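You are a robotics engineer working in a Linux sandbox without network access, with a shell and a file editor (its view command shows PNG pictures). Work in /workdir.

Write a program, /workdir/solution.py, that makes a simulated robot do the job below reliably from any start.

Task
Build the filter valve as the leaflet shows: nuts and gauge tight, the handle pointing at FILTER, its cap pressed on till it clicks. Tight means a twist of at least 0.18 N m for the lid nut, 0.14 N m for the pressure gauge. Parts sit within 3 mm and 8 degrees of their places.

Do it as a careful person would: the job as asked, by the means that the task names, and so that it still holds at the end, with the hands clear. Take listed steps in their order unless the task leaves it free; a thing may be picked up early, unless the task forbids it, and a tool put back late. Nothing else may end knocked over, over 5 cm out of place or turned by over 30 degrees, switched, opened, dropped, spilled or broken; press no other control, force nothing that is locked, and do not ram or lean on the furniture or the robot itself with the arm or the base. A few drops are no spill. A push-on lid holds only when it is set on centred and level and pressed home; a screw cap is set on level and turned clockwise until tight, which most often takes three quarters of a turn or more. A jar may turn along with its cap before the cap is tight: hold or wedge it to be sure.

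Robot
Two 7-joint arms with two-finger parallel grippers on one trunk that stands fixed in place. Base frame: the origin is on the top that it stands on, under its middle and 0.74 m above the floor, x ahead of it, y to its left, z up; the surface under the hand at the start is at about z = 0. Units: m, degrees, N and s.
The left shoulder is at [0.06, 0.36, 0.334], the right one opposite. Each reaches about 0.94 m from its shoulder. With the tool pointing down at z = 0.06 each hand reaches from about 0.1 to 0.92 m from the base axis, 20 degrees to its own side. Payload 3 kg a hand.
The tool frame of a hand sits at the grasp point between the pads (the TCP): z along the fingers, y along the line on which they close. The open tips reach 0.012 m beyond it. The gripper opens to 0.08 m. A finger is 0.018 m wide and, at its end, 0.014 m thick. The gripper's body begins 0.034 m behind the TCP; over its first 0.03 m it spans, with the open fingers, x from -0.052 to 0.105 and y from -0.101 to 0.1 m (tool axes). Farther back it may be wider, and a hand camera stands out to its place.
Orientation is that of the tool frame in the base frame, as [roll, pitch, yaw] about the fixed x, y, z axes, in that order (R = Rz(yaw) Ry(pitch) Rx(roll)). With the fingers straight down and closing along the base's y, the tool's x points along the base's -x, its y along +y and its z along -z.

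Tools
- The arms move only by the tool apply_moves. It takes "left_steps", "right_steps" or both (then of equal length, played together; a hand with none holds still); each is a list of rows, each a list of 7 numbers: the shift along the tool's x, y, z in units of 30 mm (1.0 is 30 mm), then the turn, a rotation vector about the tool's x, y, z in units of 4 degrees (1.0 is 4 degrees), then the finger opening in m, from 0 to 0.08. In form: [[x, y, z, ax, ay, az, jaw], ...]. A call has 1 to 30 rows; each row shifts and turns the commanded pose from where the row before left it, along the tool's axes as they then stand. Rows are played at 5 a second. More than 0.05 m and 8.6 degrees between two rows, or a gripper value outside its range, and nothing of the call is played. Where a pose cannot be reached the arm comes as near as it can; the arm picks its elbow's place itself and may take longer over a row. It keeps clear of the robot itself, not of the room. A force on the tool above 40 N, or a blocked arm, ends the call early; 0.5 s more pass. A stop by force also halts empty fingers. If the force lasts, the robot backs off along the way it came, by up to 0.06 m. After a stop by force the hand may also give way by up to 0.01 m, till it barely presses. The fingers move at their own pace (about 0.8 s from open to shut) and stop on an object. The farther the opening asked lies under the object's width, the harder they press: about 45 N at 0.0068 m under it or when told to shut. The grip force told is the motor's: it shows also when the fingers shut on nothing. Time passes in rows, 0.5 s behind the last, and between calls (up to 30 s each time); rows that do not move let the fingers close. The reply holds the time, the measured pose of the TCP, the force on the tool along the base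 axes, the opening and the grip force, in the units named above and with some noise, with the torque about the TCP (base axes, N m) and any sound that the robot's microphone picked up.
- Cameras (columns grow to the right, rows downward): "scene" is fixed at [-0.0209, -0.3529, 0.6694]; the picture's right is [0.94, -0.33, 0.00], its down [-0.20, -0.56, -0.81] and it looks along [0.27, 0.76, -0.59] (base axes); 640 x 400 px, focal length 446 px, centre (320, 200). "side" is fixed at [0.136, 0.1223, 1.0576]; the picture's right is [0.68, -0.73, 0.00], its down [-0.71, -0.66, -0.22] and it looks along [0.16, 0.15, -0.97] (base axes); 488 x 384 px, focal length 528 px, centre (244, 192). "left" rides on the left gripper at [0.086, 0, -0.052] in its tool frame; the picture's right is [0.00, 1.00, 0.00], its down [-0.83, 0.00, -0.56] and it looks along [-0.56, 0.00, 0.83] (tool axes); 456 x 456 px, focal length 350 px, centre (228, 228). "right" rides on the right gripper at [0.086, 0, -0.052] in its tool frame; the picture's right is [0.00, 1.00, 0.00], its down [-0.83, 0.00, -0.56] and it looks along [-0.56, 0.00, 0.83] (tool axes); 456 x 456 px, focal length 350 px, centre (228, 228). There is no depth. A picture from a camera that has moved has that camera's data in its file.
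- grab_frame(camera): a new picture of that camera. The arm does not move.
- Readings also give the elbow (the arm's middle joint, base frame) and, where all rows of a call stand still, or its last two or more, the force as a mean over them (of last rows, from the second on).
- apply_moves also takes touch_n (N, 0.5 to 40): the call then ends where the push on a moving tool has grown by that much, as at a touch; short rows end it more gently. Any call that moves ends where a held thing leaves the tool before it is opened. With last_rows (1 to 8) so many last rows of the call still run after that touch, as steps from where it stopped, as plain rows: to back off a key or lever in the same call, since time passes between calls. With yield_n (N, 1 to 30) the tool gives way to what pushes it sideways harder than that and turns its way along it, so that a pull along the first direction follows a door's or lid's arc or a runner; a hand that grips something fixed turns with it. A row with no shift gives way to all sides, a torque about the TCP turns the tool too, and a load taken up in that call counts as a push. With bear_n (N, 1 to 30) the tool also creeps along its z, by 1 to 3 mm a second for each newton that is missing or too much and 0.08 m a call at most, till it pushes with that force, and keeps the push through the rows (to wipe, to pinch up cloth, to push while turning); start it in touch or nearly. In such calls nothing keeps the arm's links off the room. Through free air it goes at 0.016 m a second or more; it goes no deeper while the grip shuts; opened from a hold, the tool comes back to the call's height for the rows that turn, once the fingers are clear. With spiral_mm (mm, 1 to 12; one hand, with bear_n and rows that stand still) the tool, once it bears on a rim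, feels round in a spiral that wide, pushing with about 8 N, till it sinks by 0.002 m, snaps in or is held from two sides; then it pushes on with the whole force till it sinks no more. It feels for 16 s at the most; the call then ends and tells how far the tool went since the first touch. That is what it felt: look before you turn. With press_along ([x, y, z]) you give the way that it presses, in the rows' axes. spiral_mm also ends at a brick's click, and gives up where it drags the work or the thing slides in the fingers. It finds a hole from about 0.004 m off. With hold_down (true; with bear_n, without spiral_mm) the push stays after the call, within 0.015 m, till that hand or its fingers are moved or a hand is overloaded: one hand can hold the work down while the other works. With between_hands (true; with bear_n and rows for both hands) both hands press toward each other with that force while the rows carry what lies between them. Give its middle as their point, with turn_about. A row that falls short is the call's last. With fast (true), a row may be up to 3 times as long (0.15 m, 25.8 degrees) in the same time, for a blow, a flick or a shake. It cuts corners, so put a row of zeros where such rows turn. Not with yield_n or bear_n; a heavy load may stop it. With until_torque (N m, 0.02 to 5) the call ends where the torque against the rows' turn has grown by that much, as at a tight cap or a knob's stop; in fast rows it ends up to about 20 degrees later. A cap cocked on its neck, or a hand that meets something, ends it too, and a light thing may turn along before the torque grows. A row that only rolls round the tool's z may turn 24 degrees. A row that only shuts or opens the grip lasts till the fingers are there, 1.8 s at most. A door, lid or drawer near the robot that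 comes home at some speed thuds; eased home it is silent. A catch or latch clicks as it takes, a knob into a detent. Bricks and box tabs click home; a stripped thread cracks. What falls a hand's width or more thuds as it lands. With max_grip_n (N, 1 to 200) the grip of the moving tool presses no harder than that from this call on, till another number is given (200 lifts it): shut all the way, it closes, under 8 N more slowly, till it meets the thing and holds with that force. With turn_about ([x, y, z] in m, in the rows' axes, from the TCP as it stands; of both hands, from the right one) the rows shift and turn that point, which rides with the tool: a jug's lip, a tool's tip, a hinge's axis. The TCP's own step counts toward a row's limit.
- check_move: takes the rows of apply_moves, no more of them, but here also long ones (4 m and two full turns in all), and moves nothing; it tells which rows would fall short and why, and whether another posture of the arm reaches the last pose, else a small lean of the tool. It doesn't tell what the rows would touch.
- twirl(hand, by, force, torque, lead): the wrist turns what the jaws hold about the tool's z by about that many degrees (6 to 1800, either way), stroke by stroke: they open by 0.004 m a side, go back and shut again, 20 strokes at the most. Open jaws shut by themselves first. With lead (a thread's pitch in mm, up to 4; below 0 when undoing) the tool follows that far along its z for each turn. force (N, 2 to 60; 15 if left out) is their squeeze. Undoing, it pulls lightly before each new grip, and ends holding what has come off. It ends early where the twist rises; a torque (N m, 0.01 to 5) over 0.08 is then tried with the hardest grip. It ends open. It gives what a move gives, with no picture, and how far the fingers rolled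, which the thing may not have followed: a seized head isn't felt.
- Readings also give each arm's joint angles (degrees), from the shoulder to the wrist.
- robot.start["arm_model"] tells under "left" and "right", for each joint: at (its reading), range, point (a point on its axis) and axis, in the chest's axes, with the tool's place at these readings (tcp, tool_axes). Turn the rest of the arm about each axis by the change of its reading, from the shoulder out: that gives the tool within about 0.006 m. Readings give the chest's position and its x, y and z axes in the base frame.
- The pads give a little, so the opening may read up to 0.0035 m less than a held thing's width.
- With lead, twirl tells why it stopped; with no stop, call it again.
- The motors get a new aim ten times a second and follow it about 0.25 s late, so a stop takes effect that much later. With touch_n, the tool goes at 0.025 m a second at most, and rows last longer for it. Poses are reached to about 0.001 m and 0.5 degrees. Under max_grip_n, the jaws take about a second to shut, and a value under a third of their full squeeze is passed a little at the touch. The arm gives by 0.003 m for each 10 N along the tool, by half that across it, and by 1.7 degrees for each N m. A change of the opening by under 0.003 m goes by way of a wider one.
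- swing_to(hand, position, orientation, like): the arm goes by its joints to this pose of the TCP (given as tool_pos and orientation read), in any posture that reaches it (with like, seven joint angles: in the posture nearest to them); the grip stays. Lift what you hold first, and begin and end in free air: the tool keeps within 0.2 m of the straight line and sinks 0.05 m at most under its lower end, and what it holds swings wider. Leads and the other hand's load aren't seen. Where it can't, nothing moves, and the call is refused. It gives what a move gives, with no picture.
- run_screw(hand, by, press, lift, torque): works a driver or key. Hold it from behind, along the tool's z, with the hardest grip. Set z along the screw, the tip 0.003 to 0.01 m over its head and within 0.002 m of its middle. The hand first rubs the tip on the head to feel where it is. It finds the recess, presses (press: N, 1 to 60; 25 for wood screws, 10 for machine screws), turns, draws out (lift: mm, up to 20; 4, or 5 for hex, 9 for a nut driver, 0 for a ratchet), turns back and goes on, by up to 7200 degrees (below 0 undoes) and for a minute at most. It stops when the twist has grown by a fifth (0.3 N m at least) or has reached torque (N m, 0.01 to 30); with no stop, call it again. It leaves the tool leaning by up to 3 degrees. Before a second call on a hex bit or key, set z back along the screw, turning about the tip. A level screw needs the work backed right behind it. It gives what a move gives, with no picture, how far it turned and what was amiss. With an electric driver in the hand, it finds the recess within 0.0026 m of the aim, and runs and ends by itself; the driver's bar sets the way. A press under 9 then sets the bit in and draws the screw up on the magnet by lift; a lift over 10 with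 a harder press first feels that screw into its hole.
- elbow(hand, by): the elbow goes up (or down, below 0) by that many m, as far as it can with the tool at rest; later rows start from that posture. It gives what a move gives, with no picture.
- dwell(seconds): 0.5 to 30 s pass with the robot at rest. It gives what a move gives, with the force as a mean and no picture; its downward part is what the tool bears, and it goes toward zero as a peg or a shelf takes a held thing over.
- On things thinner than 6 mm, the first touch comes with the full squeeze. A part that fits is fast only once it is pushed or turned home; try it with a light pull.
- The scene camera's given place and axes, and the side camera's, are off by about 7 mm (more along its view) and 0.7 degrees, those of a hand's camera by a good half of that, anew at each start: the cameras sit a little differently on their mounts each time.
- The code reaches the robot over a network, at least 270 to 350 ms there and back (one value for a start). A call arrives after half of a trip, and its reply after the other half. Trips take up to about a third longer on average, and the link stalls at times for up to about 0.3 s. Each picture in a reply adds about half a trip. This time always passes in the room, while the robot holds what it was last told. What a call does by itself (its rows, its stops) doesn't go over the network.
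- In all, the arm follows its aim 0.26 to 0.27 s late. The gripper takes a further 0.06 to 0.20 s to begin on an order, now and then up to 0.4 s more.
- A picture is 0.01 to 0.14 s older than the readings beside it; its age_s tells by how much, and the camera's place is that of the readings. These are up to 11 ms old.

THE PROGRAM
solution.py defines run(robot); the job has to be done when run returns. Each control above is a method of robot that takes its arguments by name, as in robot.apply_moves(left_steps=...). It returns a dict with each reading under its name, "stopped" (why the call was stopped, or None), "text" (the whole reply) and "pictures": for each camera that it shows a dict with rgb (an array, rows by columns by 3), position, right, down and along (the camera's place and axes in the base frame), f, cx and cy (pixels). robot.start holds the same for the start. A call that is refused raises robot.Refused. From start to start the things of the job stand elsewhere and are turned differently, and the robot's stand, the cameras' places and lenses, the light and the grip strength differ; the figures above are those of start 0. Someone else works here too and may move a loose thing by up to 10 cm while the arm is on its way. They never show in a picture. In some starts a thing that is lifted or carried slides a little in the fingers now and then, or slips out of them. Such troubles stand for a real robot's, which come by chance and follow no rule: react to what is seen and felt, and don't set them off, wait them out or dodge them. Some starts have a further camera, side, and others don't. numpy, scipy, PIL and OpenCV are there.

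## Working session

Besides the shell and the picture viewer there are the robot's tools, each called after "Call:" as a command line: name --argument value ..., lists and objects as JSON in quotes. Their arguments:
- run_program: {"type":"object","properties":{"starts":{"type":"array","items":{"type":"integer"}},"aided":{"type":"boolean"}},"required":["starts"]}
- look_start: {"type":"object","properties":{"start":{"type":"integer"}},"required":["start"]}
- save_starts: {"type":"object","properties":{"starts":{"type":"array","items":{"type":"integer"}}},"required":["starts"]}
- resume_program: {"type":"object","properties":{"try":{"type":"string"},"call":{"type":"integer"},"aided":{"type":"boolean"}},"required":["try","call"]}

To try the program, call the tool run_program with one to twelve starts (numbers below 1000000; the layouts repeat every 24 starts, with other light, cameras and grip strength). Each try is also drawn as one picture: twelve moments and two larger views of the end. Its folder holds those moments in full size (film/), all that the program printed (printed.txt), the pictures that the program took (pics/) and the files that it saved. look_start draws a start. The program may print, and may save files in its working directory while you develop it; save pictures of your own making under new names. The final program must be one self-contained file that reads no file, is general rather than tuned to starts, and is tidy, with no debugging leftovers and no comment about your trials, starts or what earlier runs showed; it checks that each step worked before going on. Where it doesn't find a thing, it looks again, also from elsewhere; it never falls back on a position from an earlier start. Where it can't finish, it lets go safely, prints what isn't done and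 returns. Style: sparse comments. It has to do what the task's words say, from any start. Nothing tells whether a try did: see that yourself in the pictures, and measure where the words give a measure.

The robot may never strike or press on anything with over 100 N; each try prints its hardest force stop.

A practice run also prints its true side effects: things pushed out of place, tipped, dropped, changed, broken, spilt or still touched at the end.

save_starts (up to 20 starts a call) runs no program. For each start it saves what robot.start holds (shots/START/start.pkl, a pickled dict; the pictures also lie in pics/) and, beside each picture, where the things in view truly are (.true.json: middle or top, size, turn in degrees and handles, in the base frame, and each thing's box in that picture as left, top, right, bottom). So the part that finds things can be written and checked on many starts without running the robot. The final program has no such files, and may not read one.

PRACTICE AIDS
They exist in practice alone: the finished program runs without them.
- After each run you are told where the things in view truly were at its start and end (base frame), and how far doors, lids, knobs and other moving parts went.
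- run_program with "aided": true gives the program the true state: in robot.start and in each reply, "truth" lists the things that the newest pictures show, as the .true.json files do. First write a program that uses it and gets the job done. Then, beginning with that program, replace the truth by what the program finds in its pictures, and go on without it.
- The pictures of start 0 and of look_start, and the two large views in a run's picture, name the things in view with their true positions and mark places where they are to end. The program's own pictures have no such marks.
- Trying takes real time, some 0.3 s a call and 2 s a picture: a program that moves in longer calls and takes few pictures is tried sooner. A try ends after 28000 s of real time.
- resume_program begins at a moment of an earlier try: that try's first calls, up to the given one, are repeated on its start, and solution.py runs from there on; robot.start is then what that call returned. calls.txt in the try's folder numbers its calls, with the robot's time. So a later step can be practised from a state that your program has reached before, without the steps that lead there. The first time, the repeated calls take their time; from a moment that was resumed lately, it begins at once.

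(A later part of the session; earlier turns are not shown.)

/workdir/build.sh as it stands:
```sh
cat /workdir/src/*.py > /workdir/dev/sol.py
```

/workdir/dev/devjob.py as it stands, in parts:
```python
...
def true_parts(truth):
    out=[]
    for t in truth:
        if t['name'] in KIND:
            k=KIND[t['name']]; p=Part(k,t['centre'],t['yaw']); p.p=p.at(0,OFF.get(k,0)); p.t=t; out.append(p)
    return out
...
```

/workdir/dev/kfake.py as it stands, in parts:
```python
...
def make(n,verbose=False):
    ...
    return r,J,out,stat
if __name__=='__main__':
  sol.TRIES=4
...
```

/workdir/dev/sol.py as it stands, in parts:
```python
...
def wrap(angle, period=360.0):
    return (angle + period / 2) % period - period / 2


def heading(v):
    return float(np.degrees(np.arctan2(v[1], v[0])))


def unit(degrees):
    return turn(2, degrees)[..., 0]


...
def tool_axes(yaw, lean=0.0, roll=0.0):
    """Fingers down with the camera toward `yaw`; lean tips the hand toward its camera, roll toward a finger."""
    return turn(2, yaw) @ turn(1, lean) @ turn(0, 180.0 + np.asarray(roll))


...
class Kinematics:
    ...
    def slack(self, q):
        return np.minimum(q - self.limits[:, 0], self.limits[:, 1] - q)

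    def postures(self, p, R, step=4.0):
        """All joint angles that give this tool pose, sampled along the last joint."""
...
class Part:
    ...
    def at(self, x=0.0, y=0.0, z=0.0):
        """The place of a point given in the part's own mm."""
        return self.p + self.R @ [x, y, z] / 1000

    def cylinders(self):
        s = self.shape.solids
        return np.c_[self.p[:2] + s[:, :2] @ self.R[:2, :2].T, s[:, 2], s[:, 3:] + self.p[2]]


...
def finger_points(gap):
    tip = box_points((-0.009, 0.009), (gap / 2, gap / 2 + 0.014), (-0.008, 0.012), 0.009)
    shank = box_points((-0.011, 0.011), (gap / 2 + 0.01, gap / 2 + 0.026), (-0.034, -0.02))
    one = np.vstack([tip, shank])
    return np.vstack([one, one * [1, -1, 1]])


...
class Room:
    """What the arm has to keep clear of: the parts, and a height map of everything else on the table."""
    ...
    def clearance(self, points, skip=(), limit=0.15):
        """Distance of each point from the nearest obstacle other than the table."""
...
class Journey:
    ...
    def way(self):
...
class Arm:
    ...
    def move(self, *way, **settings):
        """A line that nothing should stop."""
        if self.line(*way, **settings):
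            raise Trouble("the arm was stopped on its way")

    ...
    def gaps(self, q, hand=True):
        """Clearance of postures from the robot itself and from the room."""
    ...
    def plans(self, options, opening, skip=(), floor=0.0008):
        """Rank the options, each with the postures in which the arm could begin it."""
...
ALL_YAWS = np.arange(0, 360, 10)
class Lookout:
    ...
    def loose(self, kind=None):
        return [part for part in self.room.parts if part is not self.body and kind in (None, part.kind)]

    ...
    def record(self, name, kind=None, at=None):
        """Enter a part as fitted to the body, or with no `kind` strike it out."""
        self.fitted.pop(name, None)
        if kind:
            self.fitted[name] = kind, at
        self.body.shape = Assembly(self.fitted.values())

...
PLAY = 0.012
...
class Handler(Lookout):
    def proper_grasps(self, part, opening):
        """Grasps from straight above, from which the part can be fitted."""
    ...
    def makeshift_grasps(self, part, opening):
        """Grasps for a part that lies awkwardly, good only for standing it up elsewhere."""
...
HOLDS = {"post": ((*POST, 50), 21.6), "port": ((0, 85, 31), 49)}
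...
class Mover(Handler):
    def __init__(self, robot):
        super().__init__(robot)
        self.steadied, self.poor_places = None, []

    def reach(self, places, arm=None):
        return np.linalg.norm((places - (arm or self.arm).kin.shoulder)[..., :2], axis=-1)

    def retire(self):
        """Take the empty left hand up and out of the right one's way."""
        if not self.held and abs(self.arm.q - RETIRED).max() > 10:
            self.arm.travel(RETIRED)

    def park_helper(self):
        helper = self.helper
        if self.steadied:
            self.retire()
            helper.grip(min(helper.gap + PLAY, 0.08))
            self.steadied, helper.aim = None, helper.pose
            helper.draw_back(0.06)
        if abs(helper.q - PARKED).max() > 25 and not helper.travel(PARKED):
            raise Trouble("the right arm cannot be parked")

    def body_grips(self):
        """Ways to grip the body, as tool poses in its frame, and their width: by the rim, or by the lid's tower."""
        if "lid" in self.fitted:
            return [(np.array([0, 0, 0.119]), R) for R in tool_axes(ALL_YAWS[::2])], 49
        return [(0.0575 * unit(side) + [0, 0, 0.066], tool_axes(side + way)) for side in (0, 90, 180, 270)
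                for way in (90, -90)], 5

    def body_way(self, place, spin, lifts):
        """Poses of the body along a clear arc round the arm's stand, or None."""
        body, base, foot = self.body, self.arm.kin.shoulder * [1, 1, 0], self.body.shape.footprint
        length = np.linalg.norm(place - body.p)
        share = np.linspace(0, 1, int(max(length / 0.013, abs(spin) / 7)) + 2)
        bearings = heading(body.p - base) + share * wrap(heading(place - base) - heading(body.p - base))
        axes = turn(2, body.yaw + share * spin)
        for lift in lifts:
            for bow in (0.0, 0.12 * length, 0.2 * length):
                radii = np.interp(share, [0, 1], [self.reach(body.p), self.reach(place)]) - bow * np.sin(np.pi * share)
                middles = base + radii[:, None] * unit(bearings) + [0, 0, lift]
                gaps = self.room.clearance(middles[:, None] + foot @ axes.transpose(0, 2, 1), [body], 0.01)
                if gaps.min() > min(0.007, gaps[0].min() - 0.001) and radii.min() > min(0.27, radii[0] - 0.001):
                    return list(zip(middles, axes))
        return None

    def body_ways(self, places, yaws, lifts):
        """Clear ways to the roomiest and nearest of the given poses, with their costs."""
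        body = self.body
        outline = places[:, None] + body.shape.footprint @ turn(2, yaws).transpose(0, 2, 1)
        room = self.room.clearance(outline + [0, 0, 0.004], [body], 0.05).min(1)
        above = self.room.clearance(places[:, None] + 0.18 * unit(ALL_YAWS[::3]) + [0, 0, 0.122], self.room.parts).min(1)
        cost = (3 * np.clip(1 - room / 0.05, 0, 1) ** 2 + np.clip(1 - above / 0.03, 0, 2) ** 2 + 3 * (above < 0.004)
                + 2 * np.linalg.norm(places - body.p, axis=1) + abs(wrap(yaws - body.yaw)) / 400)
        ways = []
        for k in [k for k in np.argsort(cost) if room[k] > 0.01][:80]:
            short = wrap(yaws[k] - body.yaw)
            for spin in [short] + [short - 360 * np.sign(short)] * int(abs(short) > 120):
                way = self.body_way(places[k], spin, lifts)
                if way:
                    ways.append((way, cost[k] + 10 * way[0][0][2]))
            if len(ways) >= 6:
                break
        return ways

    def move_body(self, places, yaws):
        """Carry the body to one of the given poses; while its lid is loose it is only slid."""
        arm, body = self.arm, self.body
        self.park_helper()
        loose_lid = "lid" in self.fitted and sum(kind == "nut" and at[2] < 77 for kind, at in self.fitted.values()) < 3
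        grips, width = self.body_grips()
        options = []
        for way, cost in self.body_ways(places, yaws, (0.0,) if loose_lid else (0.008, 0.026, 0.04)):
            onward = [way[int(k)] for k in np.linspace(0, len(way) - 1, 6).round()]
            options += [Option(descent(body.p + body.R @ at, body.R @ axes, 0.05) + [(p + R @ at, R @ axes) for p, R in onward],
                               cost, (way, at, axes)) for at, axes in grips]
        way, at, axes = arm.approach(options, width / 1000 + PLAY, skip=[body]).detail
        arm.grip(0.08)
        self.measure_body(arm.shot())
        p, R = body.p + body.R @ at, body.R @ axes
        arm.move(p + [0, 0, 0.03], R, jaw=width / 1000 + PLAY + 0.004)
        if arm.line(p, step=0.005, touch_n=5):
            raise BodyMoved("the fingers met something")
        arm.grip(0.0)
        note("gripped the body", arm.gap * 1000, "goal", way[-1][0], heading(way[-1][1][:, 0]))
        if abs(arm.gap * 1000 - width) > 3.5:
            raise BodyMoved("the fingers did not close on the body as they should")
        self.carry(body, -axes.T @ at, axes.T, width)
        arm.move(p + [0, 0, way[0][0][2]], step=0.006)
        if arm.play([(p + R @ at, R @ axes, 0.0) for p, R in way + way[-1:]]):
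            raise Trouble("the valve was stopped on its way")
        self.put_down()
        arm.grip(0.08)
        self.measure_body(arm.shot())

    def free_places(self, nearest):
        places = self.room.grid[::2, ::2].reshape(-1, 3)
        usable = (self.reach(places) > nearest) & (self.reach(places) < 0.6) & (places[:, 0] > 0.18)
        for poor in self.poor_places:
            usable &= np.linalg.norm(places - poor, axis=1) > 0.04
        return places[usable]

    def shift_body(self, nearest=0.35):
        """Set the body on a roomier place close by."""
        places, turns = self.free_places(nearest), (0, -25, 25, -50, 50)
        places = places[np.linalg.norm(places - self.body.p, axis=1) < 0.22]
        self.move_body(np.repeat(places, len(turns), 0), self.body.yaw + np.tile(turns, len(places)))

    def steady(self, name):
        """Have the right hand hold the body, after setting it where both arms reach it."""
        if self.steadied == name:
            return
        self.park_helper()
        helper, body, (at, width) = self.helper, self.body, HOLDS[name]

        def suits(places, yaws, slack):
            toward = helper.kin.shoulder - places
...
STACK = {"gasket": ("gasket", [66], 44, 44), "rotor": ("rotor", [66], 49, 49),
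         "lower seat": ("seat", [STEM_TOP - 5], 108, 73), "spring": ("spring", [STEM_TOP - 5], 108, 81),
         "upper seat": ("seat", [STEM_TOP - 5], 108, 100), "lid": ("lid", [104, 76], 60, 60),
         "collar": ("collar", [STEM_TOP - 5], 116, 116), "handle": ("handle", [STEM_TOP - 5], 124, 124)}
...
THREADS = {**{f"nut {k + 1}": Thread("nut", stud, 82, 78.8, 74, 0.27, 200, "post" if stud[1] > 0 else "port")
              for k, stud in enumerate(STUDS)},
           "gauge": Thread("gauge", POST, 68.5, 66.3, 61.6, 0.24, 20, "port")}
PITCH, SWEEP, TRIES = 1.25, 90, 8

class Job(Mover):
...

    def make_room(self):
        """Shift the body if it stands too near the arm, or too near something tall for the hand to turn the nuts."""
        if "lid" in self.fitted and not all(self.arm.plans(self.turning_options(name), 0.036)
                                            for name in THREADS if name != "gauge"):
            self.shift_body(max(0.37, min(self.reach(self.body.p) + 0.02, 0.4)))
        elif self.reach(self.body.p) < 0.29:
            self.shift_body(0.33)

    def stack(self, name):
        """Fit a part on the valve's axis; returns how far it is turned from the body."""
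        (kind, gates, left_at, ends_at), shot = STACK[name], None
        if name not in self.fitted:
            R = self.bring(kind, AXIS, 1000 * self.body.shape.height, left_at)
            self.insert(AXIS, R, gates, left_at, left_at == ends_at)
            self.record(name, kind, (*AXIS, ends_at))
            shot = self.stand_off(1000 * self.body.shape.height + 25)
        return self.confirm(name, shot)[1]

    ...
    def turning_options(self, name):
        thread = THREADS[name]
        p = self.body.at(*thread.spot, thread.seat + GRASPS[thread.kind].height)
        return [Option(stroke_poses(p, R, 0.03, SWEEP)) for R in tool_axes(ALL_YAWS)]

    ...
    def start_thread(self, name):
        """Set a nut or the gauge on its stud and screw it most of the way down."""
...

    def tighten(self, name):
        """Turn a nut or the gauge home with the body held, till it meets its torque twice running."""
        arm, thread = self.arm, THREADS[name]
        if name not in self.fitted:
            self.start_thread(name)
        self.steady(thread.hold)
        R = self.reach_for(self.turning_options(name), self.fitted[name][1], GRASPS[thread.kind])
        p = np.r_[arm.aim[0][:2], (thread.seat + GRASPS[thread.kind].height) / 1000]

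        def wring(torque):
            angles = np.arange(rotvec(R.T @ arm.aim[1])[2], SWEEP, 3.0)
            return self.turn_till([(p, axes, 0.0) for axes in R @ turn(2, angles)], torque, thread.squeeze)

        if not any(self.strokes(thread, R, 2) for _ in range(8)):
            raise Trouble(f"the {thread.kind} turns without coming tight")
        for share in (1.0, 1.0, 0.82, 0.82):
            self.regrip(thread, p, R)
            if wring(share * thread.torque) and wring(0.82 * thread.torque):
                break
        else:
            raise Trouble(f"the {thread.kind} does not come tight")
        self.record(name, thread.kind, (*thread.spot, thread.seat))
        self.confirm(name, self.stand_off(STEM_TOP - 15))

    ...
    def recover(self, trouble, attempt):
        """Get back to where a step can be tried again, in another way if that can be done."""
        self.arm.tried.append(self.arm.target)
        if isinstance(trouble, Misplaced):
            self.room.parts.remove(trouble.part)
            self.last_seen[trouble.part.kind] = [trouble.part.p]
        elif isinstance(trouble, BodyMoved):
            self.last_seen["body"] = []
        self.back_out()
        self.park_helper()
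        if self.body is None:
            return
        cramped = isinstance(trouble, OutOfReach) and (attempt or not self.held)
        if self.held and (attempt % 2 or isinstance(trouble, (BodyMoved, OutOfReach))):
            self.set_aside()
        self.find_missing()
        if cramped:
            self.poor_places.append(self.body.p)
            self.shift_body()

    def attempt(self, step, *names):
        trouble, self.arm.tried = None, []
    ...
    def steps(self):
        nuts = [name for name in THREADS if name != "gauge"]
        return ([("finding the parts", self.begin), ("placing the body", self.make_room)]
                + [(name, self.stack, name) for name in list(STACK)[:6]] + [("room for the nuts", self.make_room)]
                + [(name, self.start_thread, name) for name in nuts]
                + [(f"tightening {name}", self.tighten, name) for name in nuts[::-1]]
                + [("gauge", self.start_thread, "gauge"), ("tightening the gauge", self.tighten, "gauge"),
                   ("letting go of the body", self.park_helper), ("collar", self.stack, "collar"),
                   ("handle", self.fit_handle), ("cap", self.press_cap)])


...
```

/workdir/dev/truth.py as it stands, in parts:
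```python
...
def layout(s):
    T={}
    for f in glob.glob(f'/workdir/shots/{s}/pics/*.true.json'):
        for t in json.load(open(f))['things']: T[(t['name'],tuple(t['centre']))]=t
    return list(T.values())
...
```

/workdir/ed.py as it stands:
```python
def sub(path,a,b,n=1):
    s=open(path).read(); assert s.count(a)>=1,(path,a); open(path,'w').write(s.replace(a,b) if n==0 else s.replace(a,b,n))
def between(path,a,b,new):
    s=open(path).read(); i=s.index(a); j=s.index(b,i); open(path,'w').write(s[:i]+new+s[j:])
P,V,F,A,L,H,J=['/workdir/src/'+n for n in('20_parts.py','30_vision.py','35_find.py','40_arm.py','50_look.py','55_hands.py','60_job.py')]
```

```bash
cd /workdir && cat > e.py <<'EOF'
from ed import *
sub(J,'''        self.steadied, self.poor_places = None, []
''','''        self.steadied, self.poor_places = None, []
        # Rolled any farther, the right forearm would stand in the left hand's way.
        self.helper.kin.limits[4, 1] = 90
''')
EOF
python e.py && sh build.sh && cd dev && cat fake.py && export OMP_NUM_THREADS=1 && (timeout 560 python kfake.py 0 2 4 6 12 16 14 20 > o1.txt 2>&1 & timeout 560 python kfake.py 1 3 7 9 15 17 19 21 > o2.txt 2>&1; wait); cat o1.txt o2.txt
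```

```text
import pickle, numpy as np, time
from sol import *
import sol
from truth import layout
KIND={'filter valve body':'body','spider gasket':'gasket','valve rotor':'rotor','spring seat':'seat','valve spring':'spring','valve lid':'lid','thrust collar':'collar','valve handle':'handle','lid nut':'nut','stem cap':'cap','pressure gauge':'gauge'}
OFF={'body':9.5,'lid':-3.5,'handle':-27.75}
def true_parts(truth):
    out=[]
    for t in truth:
        if t['name'] in KIND:
            k=KIND[t['name']]; p=Part(k,t['centre'],t['yaw']); p.p=p.at(0,OFF.get(k,0)); p.t=t; out.append(p)
    return out
class Fake:
    class Refused(Exception): pass
    def __init__(s,n):
        s.start=pickle.load(open(f'/workdir/shots/{n}/start.pkl','rb')); s.kin={h:Kinematics(s.start,h) for h in('left','right')}; s.swings=0
    def st(s,hand,q):
        p,R=s.kin[hand].tool(q)
        return {'stopped':None,f'{hand}_joint angles':list(q),f'{hand}_tool_pos':p,f'{hand}_orientation':Rotation.from_matrix(R).as_euler('xyz',degrees=True)}
    def swing_to(s,hand,position,orientation,like): s.swings+=1; return s.st(hand,np.array(like))
    def check_move(s,**k): return {'text':'ok'}
PARK=np.array([-50.0, -35, 0, 125, 0, 90, -45])
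def true_heights(room,n):
    """leaflet and cartons follow the table's shift"""
    L=layout(n); X,Y=room.grid[...,0],room.grid[...,1]; H=np.zeros(X.shape)
    c=[t for t in L if t['name'] not in KIND and ('leaflet' in t['name'] or 'carton' in t['name'])]
    body=[t for t in L if 'body' in t['name']][0]
    if c:
        t=c[0]; off={'filter valve leaflet':(.008,.375),'carton of backwash hose':(0,-.05),'carton of filter cartridges':(0,.76)}[t['name']]
        dx,dy=t['centre'][0]-off[0],t['centre'][1]-off[1]
    else: dx,dy=.655,0 if body['centre'][1]>.45 else -.3
    H=np.where(abs(Y-dy-.375)<.22,np.clip((X-dx+.09)*1.4,0,.27),0)
    for y,w in((-.05,.17),(.76,.145)): H=np.where((abs(Y-dy-y)<w)&(X>dx-.093),np.clip((X-dx+.09)*1.4,.125,.27),H)
    return H
0 [0.45 0.54] gasket-tilt50 sea:4/30°/24; MOVE[0.38 0.62] -61 1:3/47°/26; 3:10/7°/15; !nut 4:no way for the arm to get th !nut 4:no way for the arm to get th MOVE[0.38 0.52] -60 MOVE[0.42 0.18] -44 MOVE[0.38 0.12] 149 collar-tilt10 handle-tilt22 swings 183 49s
2 [0.37 0.28] seat-tilt10 sea:12/14°/20; spr:4/42°/31; 2:4/41°/35; MOVE[0.38 0.12] -45 MOVE[0.38 0.12] 150 col:3/33°/31; !fit_handle:the handle cannot be reached MOVE[0.34 0.09] 150 !fit_handle:the handle cannot be reached MOVE[0.31 0.06] 149 handle-tilt15 cap-tilt50 swings 166 53s
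4 [0.33 0.62] gasket-tilt10 gas:8/43°/24; rotor-tilt10 seat-tilt10 sea:11/3°/20; 2:4/43°/26; 4:2/42°/23; MOVE[0.3  0.02] -45 MOVE[0.3  0.04] 165 col:10/16°/20; handle-tilt8 swings 191 54s
6 [0.44 0.3 ] sea:5/37°/25; sea:4/37°/24; MOVE[0.46 0.3 ] -40 !nut 4:no way for the arm to get th !nut 4:no way for the arm to get th MOVE[0.34 0.15] -39 MOVE[0.34 0.09] -44 MOVE[0.34 0.09] 135 collar-tilt26 col:7/56°/25; !fit_handle:the handle cannot be reached MOVE[0.31 0.06] 134 !fit_handle:the handle cannot be reached MOVE[0.28 0.02] 134 handle-tilt8 cap-tilt20 cap:10/38°/23; swings 185 57s
12 [0.33 0.22] gas:10/10°/14; spring-tilt10 !upper seat:the seat cannot be reached MOVE[0.38 0.2 ] -115 seat-tilt50 MOVE[0.31 0.06] -45 MOVE[0.3  0.04] 165 col:5/29°/26; !fit_handle:the handle cannot be reached MOVE[0.3  0.09] 164 !fit_handle:the handle cannot be reached MOVE[0.33 0.12] 164 !fit_handle:the handle cannot be reached MOVE[0.36 0.15] 164 !fit_handle:the handle cannot be reached FAILED handle swings 164 49s
16 [0.35 0.28] seat-tilt20 2:11/8°/16; MOVE[0.34 0.09] -45 MOVE[0.34 0.09] 149 gauge-tilt20 !fit_handle:the handle cannot be reached MOVE[0.31 0.06] 149 handle-tilt8 swings 180 45s
14 [0.38 0.62] rot:5/45°/31; !upper seat:the seat cannot be reached MOVE[0.34 0.65] -90 seat-tilt20 2:11/7°/15; MOVE[0.36 0.1 ] -45 MOVE[0.36 0.1 ] 149 col:4/26°/24; handle-tilt22 swings 181 47s
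20 [0.36 0.29] rotor-tilt20 MOVE[0.39 0.18] 43 nut-tilt40 MOVE[0.36 0.1 ] -29 MOVE[0.36 0.1 ] 134 gauge-tilt10 !fit_handle:the handle cannot be reached MOVE[0.33 0.07] 134 !fit_handle:the handle cannot be reached MOVE[0.3  0.04] 134 handle-tilt8 cap-tilt10 cap:7/39°/24; swings 163 47s
1 [0.32 0.57] gasket-tilt50 gas:14/3°/18; rotor-tilt50 rot:10/1°/21; spr:2/42°/24; seat-tilt50 sea:12/3°/20; nut-tilt10 nut-tilt10 MOVE[0.3  0.04] -45 MOVE[0.3  0.04] 165 col:4/26°/24; handle-tilt15 han:6/24°/31; cap:10/2°/20; swings 221 58s
3 [0.33 0.62] gasket-tilt10 gas:14/6°/14; rotor-tilt10 rot:17/12°/21; spring-tilt20 spr:10/1°/19; nut-tilt10 2:4/39°/25; MOVE[0.3  0.02] -45 MOVE[0.3  0.04] 165 gauge-tilt26 collar-tilt50 col:12/5°/20; cap:11/6°/19; swings 225 57s
7 [0.35 0.6 ] gasket-tilt50 rot:11/22°/21; sea:4/25°/24; 3:5/45°/29; !nut 4:no way for the arm to get th MOVE[0.34 0.09] -45 MOVE[0.34 0.09] 150 col:4/35°/22; handle-tilt15 swings 172 49s
9 [0.38 0.27] gas:10/11°/14; seat-tilt50 spr:3/51°/31; nut-tilt50 !nut 2:no way for the arm to get th 2:14/2°/14; MOVE[0.34 0.09] -45 MOVE[0.34 0.09] 150 handle-tilt18 cap-tilt50 swings 179 56s
15 [0.29 0.62] gasket-tilt10 gas:14/9°/15; rotor-tilt0 rot:17/19°/21; spring-tilt50 4:11/9°/13; MOVE[0.3  0.02] -45 MOVE[0.3  0.04] 165 col:4/25°/24; handle-tilt18 cap:10/7°/20; swings 215 54s
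17 [0.37 0.59] seat-tilt50 3:13/1°/15; MOVE[0.44 0.23] -45 MOVE[0.36 0.1 ] 150 collar-tilt50 col:10/2°/20; handle-tilt22 swings 202 47s
19 [0.33 0.52] gas:11/8°/14; rotor-tilt10 rot:16/8°/21; 2:10/12°/15; nut-tilt10 4:8/50°/34; MOVE[0.3  0.02] -29 MOVE[0.3  0.02] 135 handle-tilt22 cap-tilt50 cap:13/6°/19; swings 216 59s
21 [0.36 0.68] rotor-tilt10 rot:15/7°/21; spr:4/26°/24; MOVE[0.36 0.1 ] -45 MOVE[0.36 0.1 ] 149 gauge-tilt20 handle-tilt15 swings 176 42s
```

```bash
cd /workdir/dev && cat > t40.py <<'EOF'
from kfake import *
np.set_printoptions(precision=3,suppress=True,linewidth=200)
import matplotlib; matplotlib.use('Agg')
EOF
python -c "import matplotlib" ; cat > t40.py <<'EOF'
from kfake import *
np.set_printoptions(precision=3,suppress=True,linewidth=200)
def draw(J,title):
    s=700; im=np.full((int(.75*s),int(1.3*s),3),255,np.uint8)
    px=lambda x,y:(int((1.0-y)*s),int((.75-x)*s))
    G=J.room.grid; 
    m=J.room.field[:,:,0]<0
    for x,y in G[m][:,:2]: cv2.circle(im,px(x,y),3,(200,200,200),-1)
    for x,y,r,*_ in Room.ROBOT: cv2.circle(im,px(x,y),int(r*s),(150,150,150),-1)
    for p in J.room.parts:
        for x,y,r,*_ in p.cylinders(): cv2.circle(im,px(x,y),int(r*s),(0,0,0),1)
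        cv2.putText(im,p.kind[:3],px(*p.p[:2]),0,.4,(0,0,255),1)
    cv2.putText(im,title,(5,20),0,.6,(255,0,0),2)
    return im
if __name__=='__main__':
    ims=[]
    for n in map(int,sys.argv[1:]):
        r,J,out,stat=make(n); ims.append(draw(J,str(n)))
    cv2.imwrite('/workdir/v.png',cv2.resize(np.vstack([np.hstack(ims[i:i+2]) for i in range(0,len(ims),2)]),None,fx=.8,fy=.8,interpolation=cv2.INTER_AREA))
EOF
python t40.py 12 16 2 14 0 6
```

```text
Traceback (most recent call last):
  File "<string>", line 1, in <module>
    import matplotlib
ModuleNotFoundError: No module named 'matplotlib'
```

View /workdir/v.png

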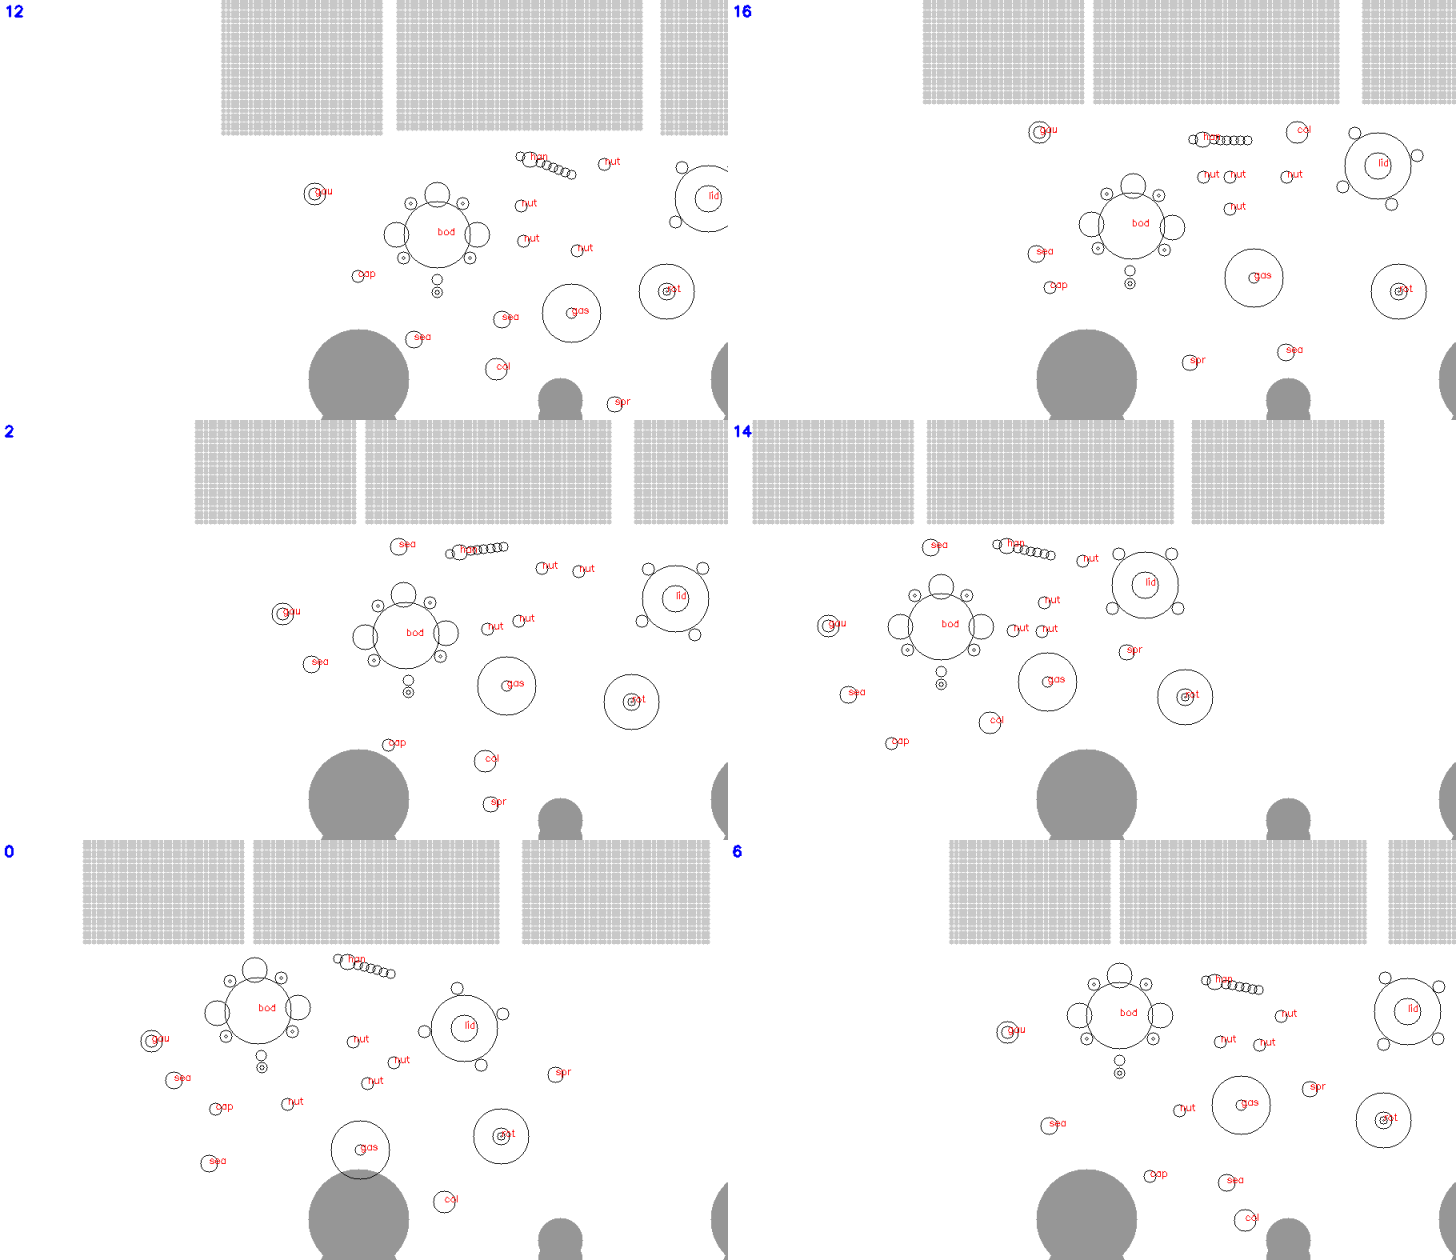

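```bash
cd /workdir && cat > e.py <<'EOF'
from ed import *
between(J,'    def body_grips(self):','    def body_way(self','''    def body_grips(self):
        """Tool poses in the body's frame that grip its rim, the lid's tower or a port; their width; the lifts they allow."""
        lifts = (0.008, 0.026, 0.04)
        if "rotor" not in self.fitted:
            return [(0.0575 * unit(side) + [0, 0, 0.066], tool_axes(side + way))
                    for side in (0, 90, 180, 270) for way in (90, -90)], 5, lifts
        if "lid" in self.fitted and "handle" not in self.fitted:
            fast = sum(kind == "nut" and at[2] < 77 for kind, at in self.fitted.values()) >= 3
            return [(np.array([0, 0, 0.119]), R) for R in tool_axes(ALL_YAWS[::2])], 49, lifts if fast else (0.0,)
        return [(0.085 * unit(side) + [0, 0, 0.031], tool_axes(side, 28)) for side in (0, 90, 180)], 49, (0.0,)

''')
sub(J,'''                + 2 * np.linalg.norm(places - body.p, axis=1) + abs(wrap(yaws - body.yaw)) / 400)
''','''                + 2 * np.linalg.norm(places - body.p, axis=1) + abs(wrap(yaws - body.yaw)) / 400)
        for palm_end in (handle.at(x) for handle in self.loose("handle") for x in (-100, 100)):
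            cost += 3 * np.clip(1 - np.linalg.norm(outline - palm_end, axis=2).min(1) / 0.05, 0, 1)
''')
between(J,'        """Carry the body to one of the given poses;','            onward = [','''        """Carry or slide the body to one of the given poses."""
        arm, body, options = self.arm, self.body, []
        self.park_helper()
        grips, width, lifts = self.body_grips()
        for way, cost in self.body_ways(places, yaws, lifts):
''')
sub(J,"arm.move(p + [0, 0, 0.03], R, jaw=width / 1000 + PLAY + 0.004)","arm.move(p - 0.03 * R[:, 2], R, jaw=width / 1000 + PLAY + 0.004)")
EOF
python e.py && sh build.sh && cd dev && cat > t41.py <<'EOF'
from kfake import *
np.set_printoptions(precision=3,suppress=True,linewidth=200)
for n in map(int,sys.argv[1:]):
    r,J,out,stat=make(n)
    for k in list(STACK)[:6]:
        J.record(k,STACK[k][0],(0,0,STACK[k][3])); J.room.parts.remove(J.loose(STACK[k][0])[0])
    print(n,J.body.p[:2],[round(P[0][0],1) if P else None for P in (J.arm.plans(J.turning_options(f'nut {k}'),.036) for k in (1,2,3,4))],flush=True)
EOF
export OMP_NUM_THREADS=1; python t41.py $(seq 0 2 23) > o1.txt & python t41.py $(seq 1 2 23) > o2.txt; wait; cat o1.txt o2.txt
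```

```text
0 [0.445 0.54 ] [np.float64(1.7), np.float64(1.5), None, None]
2 [0.365 0.275] [np.float64(2.8), np.float64(3.2), np.float64(1.8), np.float64(2.0)]
4 [0.331 0.62 ] [np.float64(2.6), np.float64(2.0), np.float64(1.7), np.float64(2.1)]
6 [0.436 0.3  ] [np.float64(2.1), np.float64(2.2), None, None]
8 [0.375 0.585] [np.float64(2.3), np.float64(2.0), np.float64(1.6), np.float64(2.3)]
10 [0.381 0.57 ] [np.float64(2.4), np.float64(1.8), np.float64(1.6), np.float64(2.3)]
12 [0.331 0.22 ] [np.float64(2.7), np.float64(3.3), np.float64(2.1), np.float64(2.2)]
14 [0.381 0.62 ] [np.float64(2.1), np.float64(1.5), np.float64(1.6), np.float64(2.1)]
16 [0.346 0.279] [np.float64(2.9), np.float64(3.1), np.float64(2.0), np.float64(2.7)]
18 [0.381 0.57 ] [np.float64(2.4), np.float64(1.8), np.float64(1.6), np.float64(2.3)]
20 [0.359 0.286] [np.float64(2.4), np.float64(3.1), None, np.float64(1.9)]
22 [0.319 0.636] [np.float64(2.5), np.float64(1.6), np.float64(1.7), np.float64(2.2)]
1 [0.317 0.571] [np.float64(3.0), np.float64(2.1), np.float64(1.9), np.float64(2.1)]
3 [0.331 0.62 ] [np.float64(2.6), np.float64(2.1), np.float64(1.7), np.float64(2.0)]
5 [0.376 0.596] [np.float64(2.3), np.float64(1.7), np.float64(1.6), np.float64(2.2)]
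7 [0.354 0.602] [np.float64(2.3), np.float64(1.7), np.float64(1.6), np.float64(7.8)]
9 [0.381 0.27 ] [np.float64(2.6), np.float64(4.2), np.float64(1.6), np.float64(2.0)]
11 [0.381 0.27 ] [np.float64(2.6), np.float64(4.2), np.float64(1.6), np.float64(2.0)]
13 [0.381 0.57 ] [np.float64(2.4), np.float64(1.8), np.float64(1.6), np.float64(2.3)]
15 [0.291 0.623] [np.float64(2.9), np.float64(1.7), np.float64(1.9), np.float64(2.1)]
17 [0.371 0.591] [np.float64(2.4), np.float64(1.5), np.float64(1.8), np.float64(2.2)]
19 [0.331 0.52 ] [np.float64(3.1), np.float64(2.4), np.float64(2.1), np.float64(2.5)]
21 [0.357 0.678] [np.float64(1.9), np.float64(1.5), np.float64(1.6), np.float64(2.0)]
23 [0.234 0.161] [None, np.float64(3.1), np.float64(4.2), np.float64(2.9)]
```

```bash
cd /workdir && cat > e.py <<'EOF'
from ed import *
between(J,'    def make_room(self):','    def stack(self','''    def place_body(self):
        if self.reach(self.body.p) < 0.29:
            self.shift_body(0.33)

    def make_room(self):
        """Shift the body if it stands too near the arm or something tall for the hand to turn the nuts."""
        for _ in range(3):
            plans = (self.arm.plans(self.turning_options(name), 0.036) for name in NUTS)
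            if all(found and found[0][0] < 4 for found in plans):
                return
            self.shift_body()

''')
sub(J,'''        """Set the body on a roomier place close by."""
''','''        """Set the body on a roomier place close by."""
        self.poor_places.append(self.body.p)
''')
sub(J,'''            self.poor_places.append(self.body.p)
            self.shift_body()

    def attempt''','''            self.shift_body()

    def attempt''')
sub(J,'PITCH, SWEEP, TRIES','NUTS = [name for name, thread in THREADS.items() if thread.kind == "nut"]\nPITCH, SWEEP, TRIES')
sub(J,'''        nuts = [name for name in THREADS if name != "gauge"]
''','')
sub(J,'"placing the body", self.make_room','"placing the body", self.place_body')
sub(J,'name in nuts','name in NUTS',0)
sub(J,'np.linalg.norm(places - poor, axis=1) > 0.04','np.linalg.norm(places - poor, axis=1) > 0.03')
EOF
python e.py && sh build.sh && cd dev && export OMP_NUM_THREADS=1 && (timeout 570 python kfake.py 0 2 6 12 16 14 20 22 > o1.txt 2>&1 & timeout 570 python kfake.py 7 9 11 13 18 23 8 10 > o2.txt 2>&1; wait); cat o1.txt o2.txt
```

```text
0 [0.45 0.54] gasket-tilt50 sea:4/30°/24; MOVE[0.38 0.55] -86 MOVE[0.36 0.58] -85 nut-tilt20 1:9/31°/24; MOVE[0.42 0.18] -44 MOVE[0.38 0.12] 149 collar-tilt10 handle-tilt22 swings 189 51s
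2 [0.37 0.28] seat-tilt10 sea:12/14°/20; spr:4/42°/31; 2:4/41°/35; MOVE[0.31 0.06] -45 MOVE[0.3  0.04] 165 col:5/43°/28; handle-tilt15 cap-tilt50 swings 179 49s
6 [0.44 0.3 ] sea:5/37°/25; sea:4/37°/24; MOVE[0.39 0.25] -115 MOVE[0.41 0.31] -114 MOVE[0.41 0.28] -139 1:4/37°/33; 2:5/43°/28; !nut 3:no way for the arm to get th !nut 3:no way for the arm to get th MOVE[0.36 0.17] -139 !nut 4:no way for the arm to get th !nut 4:no way for the arm to get th MOVE[0.28 0.06] -139 MOVE[0.3  0.04] -44 MOVE[0.3  0.04] 165 collar-tilt20 handle-tilt8 cap-tilt20 cap:10/43°/27; swings 194 63s
12 [0.33 0.22] gas:10/10°/14; spring-tilt10 !upper seat:the seat cannot be reached MOVE[0.39 0.22] -65 seat-tilt50 sea:10/2°/19; MOVE[0.39 0.18] -40 MOVE[0.39 0.25] -39 MOVE[0.41 0.28] -39 !nut 1:no way for the arm to get th !nut 1:no way for the arm to get th MOVE[0.36 0.17] -14 MOVE[0.28 0.02] -30 MOVE[0.28 0.02] 150 col:4/50°/34; handle-tilt15 swings 201 60s
16 [0.35 0.28] seat-tilt20 2:11/8°/16; MOVE[0.31 0.04] -45 MOVE[0.3  0.04] 165 gauge-tilt20 handle-tilt8 swings 180 48s
14 [0.38 0.62] rot:5/45°/31; !upper seat:the seat cannot be reached !upper seat:no way for the arm to get th !upper seat:no way for the arm to get th !upper seat:no way for the arm to get th FAILED upper seat swings 41 18s
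20 [0.36 0.29] rotor-tilt20 MOVE[0.39 0.25] -7 MOVE[0.41 0.17] -30 MOVE[0.41 0.17] 150 gauge-tilt10 handle-tilt8 cap-tilt10 cap:12/7°/19; swings 153 48s
22 [0.32 0.64] gasket-tilt10 gas:13/1°/14; rotor-tilt10 rot:15/8°/21; spring-tilt50 2:6/44°/42; 3:10/1°/13; MOVE[0.3  0.04] -45 MOVE[0.3  0.04] 165 collar-tilt50 col:7/31°/36; handle-tilt15 cap:11/8°/20; swings 205 56s
7 [0.35 0.6 ] gasket-tilt50 rot:11/22°/21; sea:4/25°/24; MOVE[0.34 0.63] -74 MOVE[0.34 0.66] -73 4:11/2°/16; MOVE[0.34 0.09] -45 MOVE[0.34 0.09] 149 col:4/39°/25; handle-tilt15 swings 180 49s
9 [0.38 0.27] gas:10/11°/14; seat-tilt50 spr:3/51°/31; MOVE[0.39 0.23] -115 MOVE[0.42 0.23] -115 MOVE[0.46 0.23] -140 !nut 2:no way for the arm to get th !nut 2:no way for the arm to get th MOVE[0.38 0.2 ] 169 2:6/40°/25; MOVE[0.3  0.04] -44 MOVE[0.3  0.04] 135 handle-tilt15 cap-tilt50 swings 195 61s
11 [0.38 0.27] sea:3/41°/27; seat-tilt10 sea:12/11°/19; MOVE[0.41 0.23] -40 MOVE[0.41 0.31] -65 MOVE[0.38 0.52] -65 2:11/2°/18; MOVE[0.36 0.06] -45 MOVE[0.34 0.04] 150 col:4/42°/27; handle-tilt15 cap-tilt50 cap:10/3°/19; swings 191 52s
13 [0.38 0.57] gasket-tilt10 gas:10/2°/14; rot:5/52°/37; !upper seat:the seat cannot be reached MOVE[0.33 0.62] -90 seat-tilt26 2:13/9°/20; MOVE[0.44 0.23] -44 MOVE[0.44 0.23] 135 collar-tilt10 col:12/5°/20; handle-tilt22 swings 188 48s
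18 [0.38 0.57] gasket-tilt50 gas:10/1°/14; rot:5/50°/36; spr:4/38°/24; !upper seat:the seat cannot be reached MOVE[0.34 0.57] -90 seat-tilt20 1:10/8°/12; 2:5/42°/28; MOVE[0.34 0.09] -45 MOVE[0.34 0.09] 149 handle-tilt8 swings 196 54s
23 [0.23 0.16] MOVE[0.3  0.12] 145 !gasket:the gasket cannot be reached !gasket:no way for the arm to get th !gasket:no way for the arm to get th !gasket:no way for the arm to get th FAILED gasket swings 2 62s
8 [0.38 0.59] rotor-tilt10 rot:13/7°/21; sea:4/37°/23; MOVE[0.44 0.23] -45 MOVE[0.44 0.23] 135 collar-tilt50 col:10/3°/20; handle-tilt15 swings 171 43s
10 [0.38 0.57] spring-tilt50 1:4/16°/31; MOVE[0.44 0.23] -29 MOVE[0.44 0.23] 135 gauge-tilt20 collar-tilt10 col:12/3°/20; handle-tilt8 swings 171 44s
```

```bash
cd /workdir && cat > e.py <<'EOF'
from ed import *
between(J,'    def make_room(self):','    def stack(self','')
sub(J,'''            fast = sum(kind == "nut" and at[2] < 77 for kind, at in self.fitted.values()) >= 3
            return [(np.array([0, 0, 0.119]), R) for R in tool_axes(ALL_YAWS[::2])], 49, lifts if fast else (0.0,)
''','''            nuts = sum(kind == "nut" and at[2] < 77 for kind, at in self.fitted.values())
            lifts = lifts if nuts > 2 else (0.0, *lifts[1:]) if nuts == 2 else (0.0,)
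            return [(np.array([0, 0, 0.119]), R) for R in tool_axes(ALL_YAWS[::2])], 49, lifts
''')
between(J,'    def steady(self, name):','        self.retire()\n        options','''    def present(self, name):
        """Set the body where both arms reach it, with the named hold toward the right one."""
        helper, body, at = self.helper, self.body, HOLDS[name][0]

        def suits(places, yaws, slack):
            toward = helper.kin.shoulder - places
            askew = wrap(yaws + heading(at) - np.degrees(np.arctan2(toward[..., 1], toward[..., 0])))
            return ((abs(askew) < 16 + 400 * slack) & (self.reach(places) > 0.39 - slack)
                    & (abs(self.reach(places, helper) - 0.575) < 0.135 + slack))

        if not suits(body.p, body.yaw, 0.015):
            places = self.free_places(0.36)
            places, yaws = np.repeat(places, 24, 0), np.tile(np.arange(0, 360, 15), len(places))
            self.move_body(*(a[suits(places, yaws, 0.0)] for a in (places, yaws)))

    def steady(self, name):
        """Have the right hand hold the body."""
        if self.steadied == name:
            return
        self.park_helper()
        self.present(name)
        helper, body, (at, width) = self.helper, self.body, HOLDS[name]
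''')
sub(J,'''    def tighten(self, name):''','''    def start_if_handy(self, name):
        """Start a nut now if the hand has room to turn it; if not, it waits till the body has been moved."""
        plans = self.arm.plans(self.turning_options(name), 0.036)
        if plans and plans[0][0] < 4:
            self.start_thread(name)

    def tighten(self, name):''')
sub(J,'''        if name not in self.fitted:
            self.start_thread(name)
        self.steady''','''        if name not in self.fitted:
            self.park_helper()
            self.present(thread.hold)
            self.start_thread(name)
        self.steady''')
sub(J,''' + [("room for the nuts", self.make_room)]''','')
sub(J,'[(name, self.start_thread, name) for name in NUTS]','[(name, self.start_if_handy, name) for name in NUTS]')
EOF
python e.py && sh build.sh && cd dev && python t40.py 23 14 20 9
```

```text
(no output)
```

View /workdir/v.png

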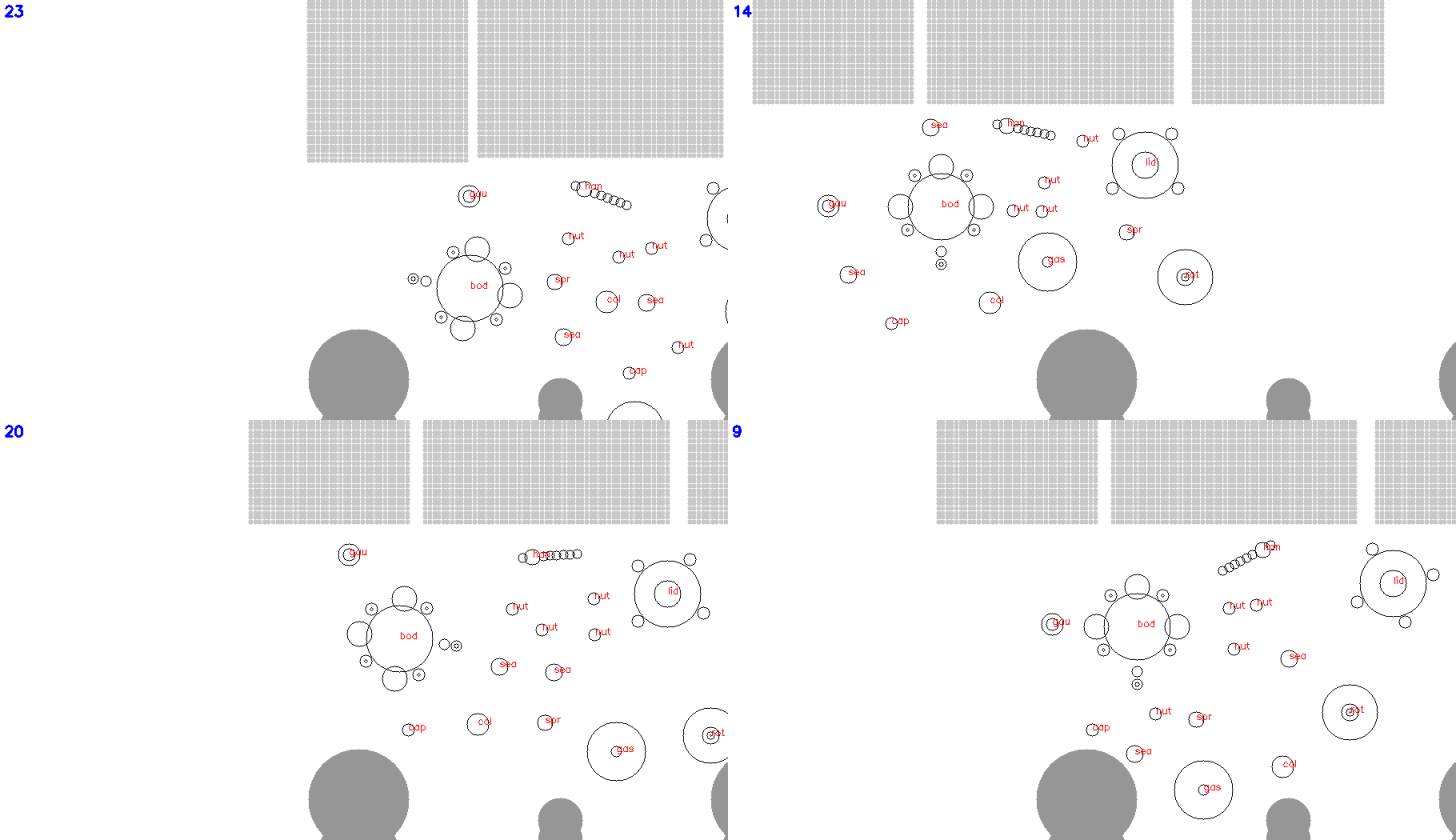

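```bash
cd /workdir/dev && cat > t42.py <<'EOF'
from kfake import *
np.set_printoptions(precision=3,suppress=True,linewidth=200)
for n in range(24):
    P=true_parts(layout(n)); print(n,len(P),[(p.kind,p.p[:2].round(2).tolist()) for p in P if p.p[1]<-.1 or p.p[0]<.08])
r,J,out,stat=make(23); A=J.arm
g=J.loose('gasket')[0]; op=.034
opts=J.makeshift_grasps(g,op)+J.proper_grasps(g,op)
hand=np.vstack([PALM,finger_points(op)])
res=[]
for o in opts:
    p,R=o.poses[1]; c=min(J.room.clearance(p+hand@R.T,[g]).min() for p,R in o.poses)
    Q=A.kin.postures(p,R)
    if not len(Q): continue
    own,room=A.gaps(Q,hand=False); s=A.kin.slack(Q).min(1); m=np.minimum(np.minimum(own,room),s/300); i=m.argmax()
    res.append((min(m[i],c),c,own[i],room[i],s[i],heading(R[:,0]),np.degrees(np.arccos(-R[2,2])),Q[i].round()))
for x in sorted(res,key=lambda x:-x[0])[:10]: print(np.array(x[:-1]),x[-1])
EOF
python t42.py; ls ../runs | tail -40; ls ../shots/23/pics
```

```text
0 15 []
1 15 [('seat', [0.06, 0.48])]
2 15 [('rotor', [0.25, -0.13]), ('spring', [0.06, 0.12]), ('lid', [0.43, -0.21])]
3 15 [('collar', [0.07, 0.49])]
4 15 []
5 15 []
6 15 [('rotor', [0.25, -0.17]), ('lid', [0.44, -0.21]), ('collar', [0.07, 0.08])]
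7 15 []
8 15 [('collar', [0.06, 0.48])]
9 15 [('rotor', [0.23, -0.11]), ('lid', [0.46, -0.19])]
10 15 [('spring', [0.04, 0.48])]
11 15 [('lid', [0.46, -0.17])]
12 15 [('rotor', [0.23, -0.19]), ('spring', [0.03, -0.1]), ('lid', [0.4, -0.27])]
13 15 []
14 15 []
15 15 [('spring', [0.03, 0.47])]
16 15 [('rotor', [0.23, -0.2]), ('lid', [0.45, -0.16])]
17 15 []
18 15 []
19 15 [('rotor', [0.08, 0.14])]
20 15 [('rotor', [0.19, -0.27]), ('lid', [0.44, -0.19])]
21 15 []
22 15 [('spring', [0.06, 0.48]), ('cap', [0.04, 0.67])]
23 15 [('gasket', [-0.02, -0.13]), ('rotor', [0.19, -0.34]), ('seat', [0.21, -0.16]), ('lid', [0.36, -0.32]), ('nut', [0.13, -0.21]), ('nut', [0.29, -0.1]), ('nut', [0.31, -0.16]), ('cap', [0.08, -0.12])]
[ 0.025  0.025  0.029  0.032 50.787 75.    30.   ] [ 63.  48.  39. 108. -33.  69.  17.]
[ 0.023  0.023  0.031  0.034 30.197 75.    30.   ] [-134.  -65. -120.  106.  -54.   82.   29.]
[   0.023    0.023    0.061    0.023   14.94  -120.      26.   ] [-142.  -84. -105.  109.  -78.   98. -155.]
[ 0.023  0.023  0.059  0.028 11.969 60.    30.   ] [-140.  -87. -103.  106.  -78.  104.   25.]
[   0.023    0.024    0.062    0.023   15.458 -120.      26.   ] [-142.  -84. -105.  109.  -78.   97. -155.]
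[ 0.022  0.022  0.058  0.028 11.283 60.    30.   ] [-140.  -88. -103.  105.  -79.  104.   25.]
[  0.015   0.018   0.023   0.015   5.974 135.     30.   ] [-109.  -37. -158.  119.   11.   47.   37.]
[ 0.015  0.015  0.076  0.022  9.477 30.    40.   ] [ -7. -90. 107. 107.  54.  81. -75.]
[ 0.014  0.014  0.085  0.024  6.41  30.    50.   ] [ -9. -93. 108. 100.  47.  86. -71.]
[  0.014   0.014   0.029   0.026   8.611 -45.     26.   ] [-112.  -37. -155.  122.    6.   43. -139.]
003_start0
004_start0
005_start0
006_start14
007_start18
008_start18
009_start14
010_start14
011_start14
012_start14
013_start14
014_start14
015_start14
016_start14
017_start14
018_start14
019_start14
020_start14
021_start1
021_start12
021_start20
021_start23
021_start6
021_start8
022_start14
022_start2
022_start5
022_start8
023_start2
024_start2
025_start21
025_start4
026_start21
026_start28
026_start45
026_start52
000_left.json
000_left.png
000_left.true.json
000_right.json
000_right.png
000_right.true.json
000_scene.json
000_scene.png
000_scene.true.json
000_side.json
000_side.png
000_side.true.json
```

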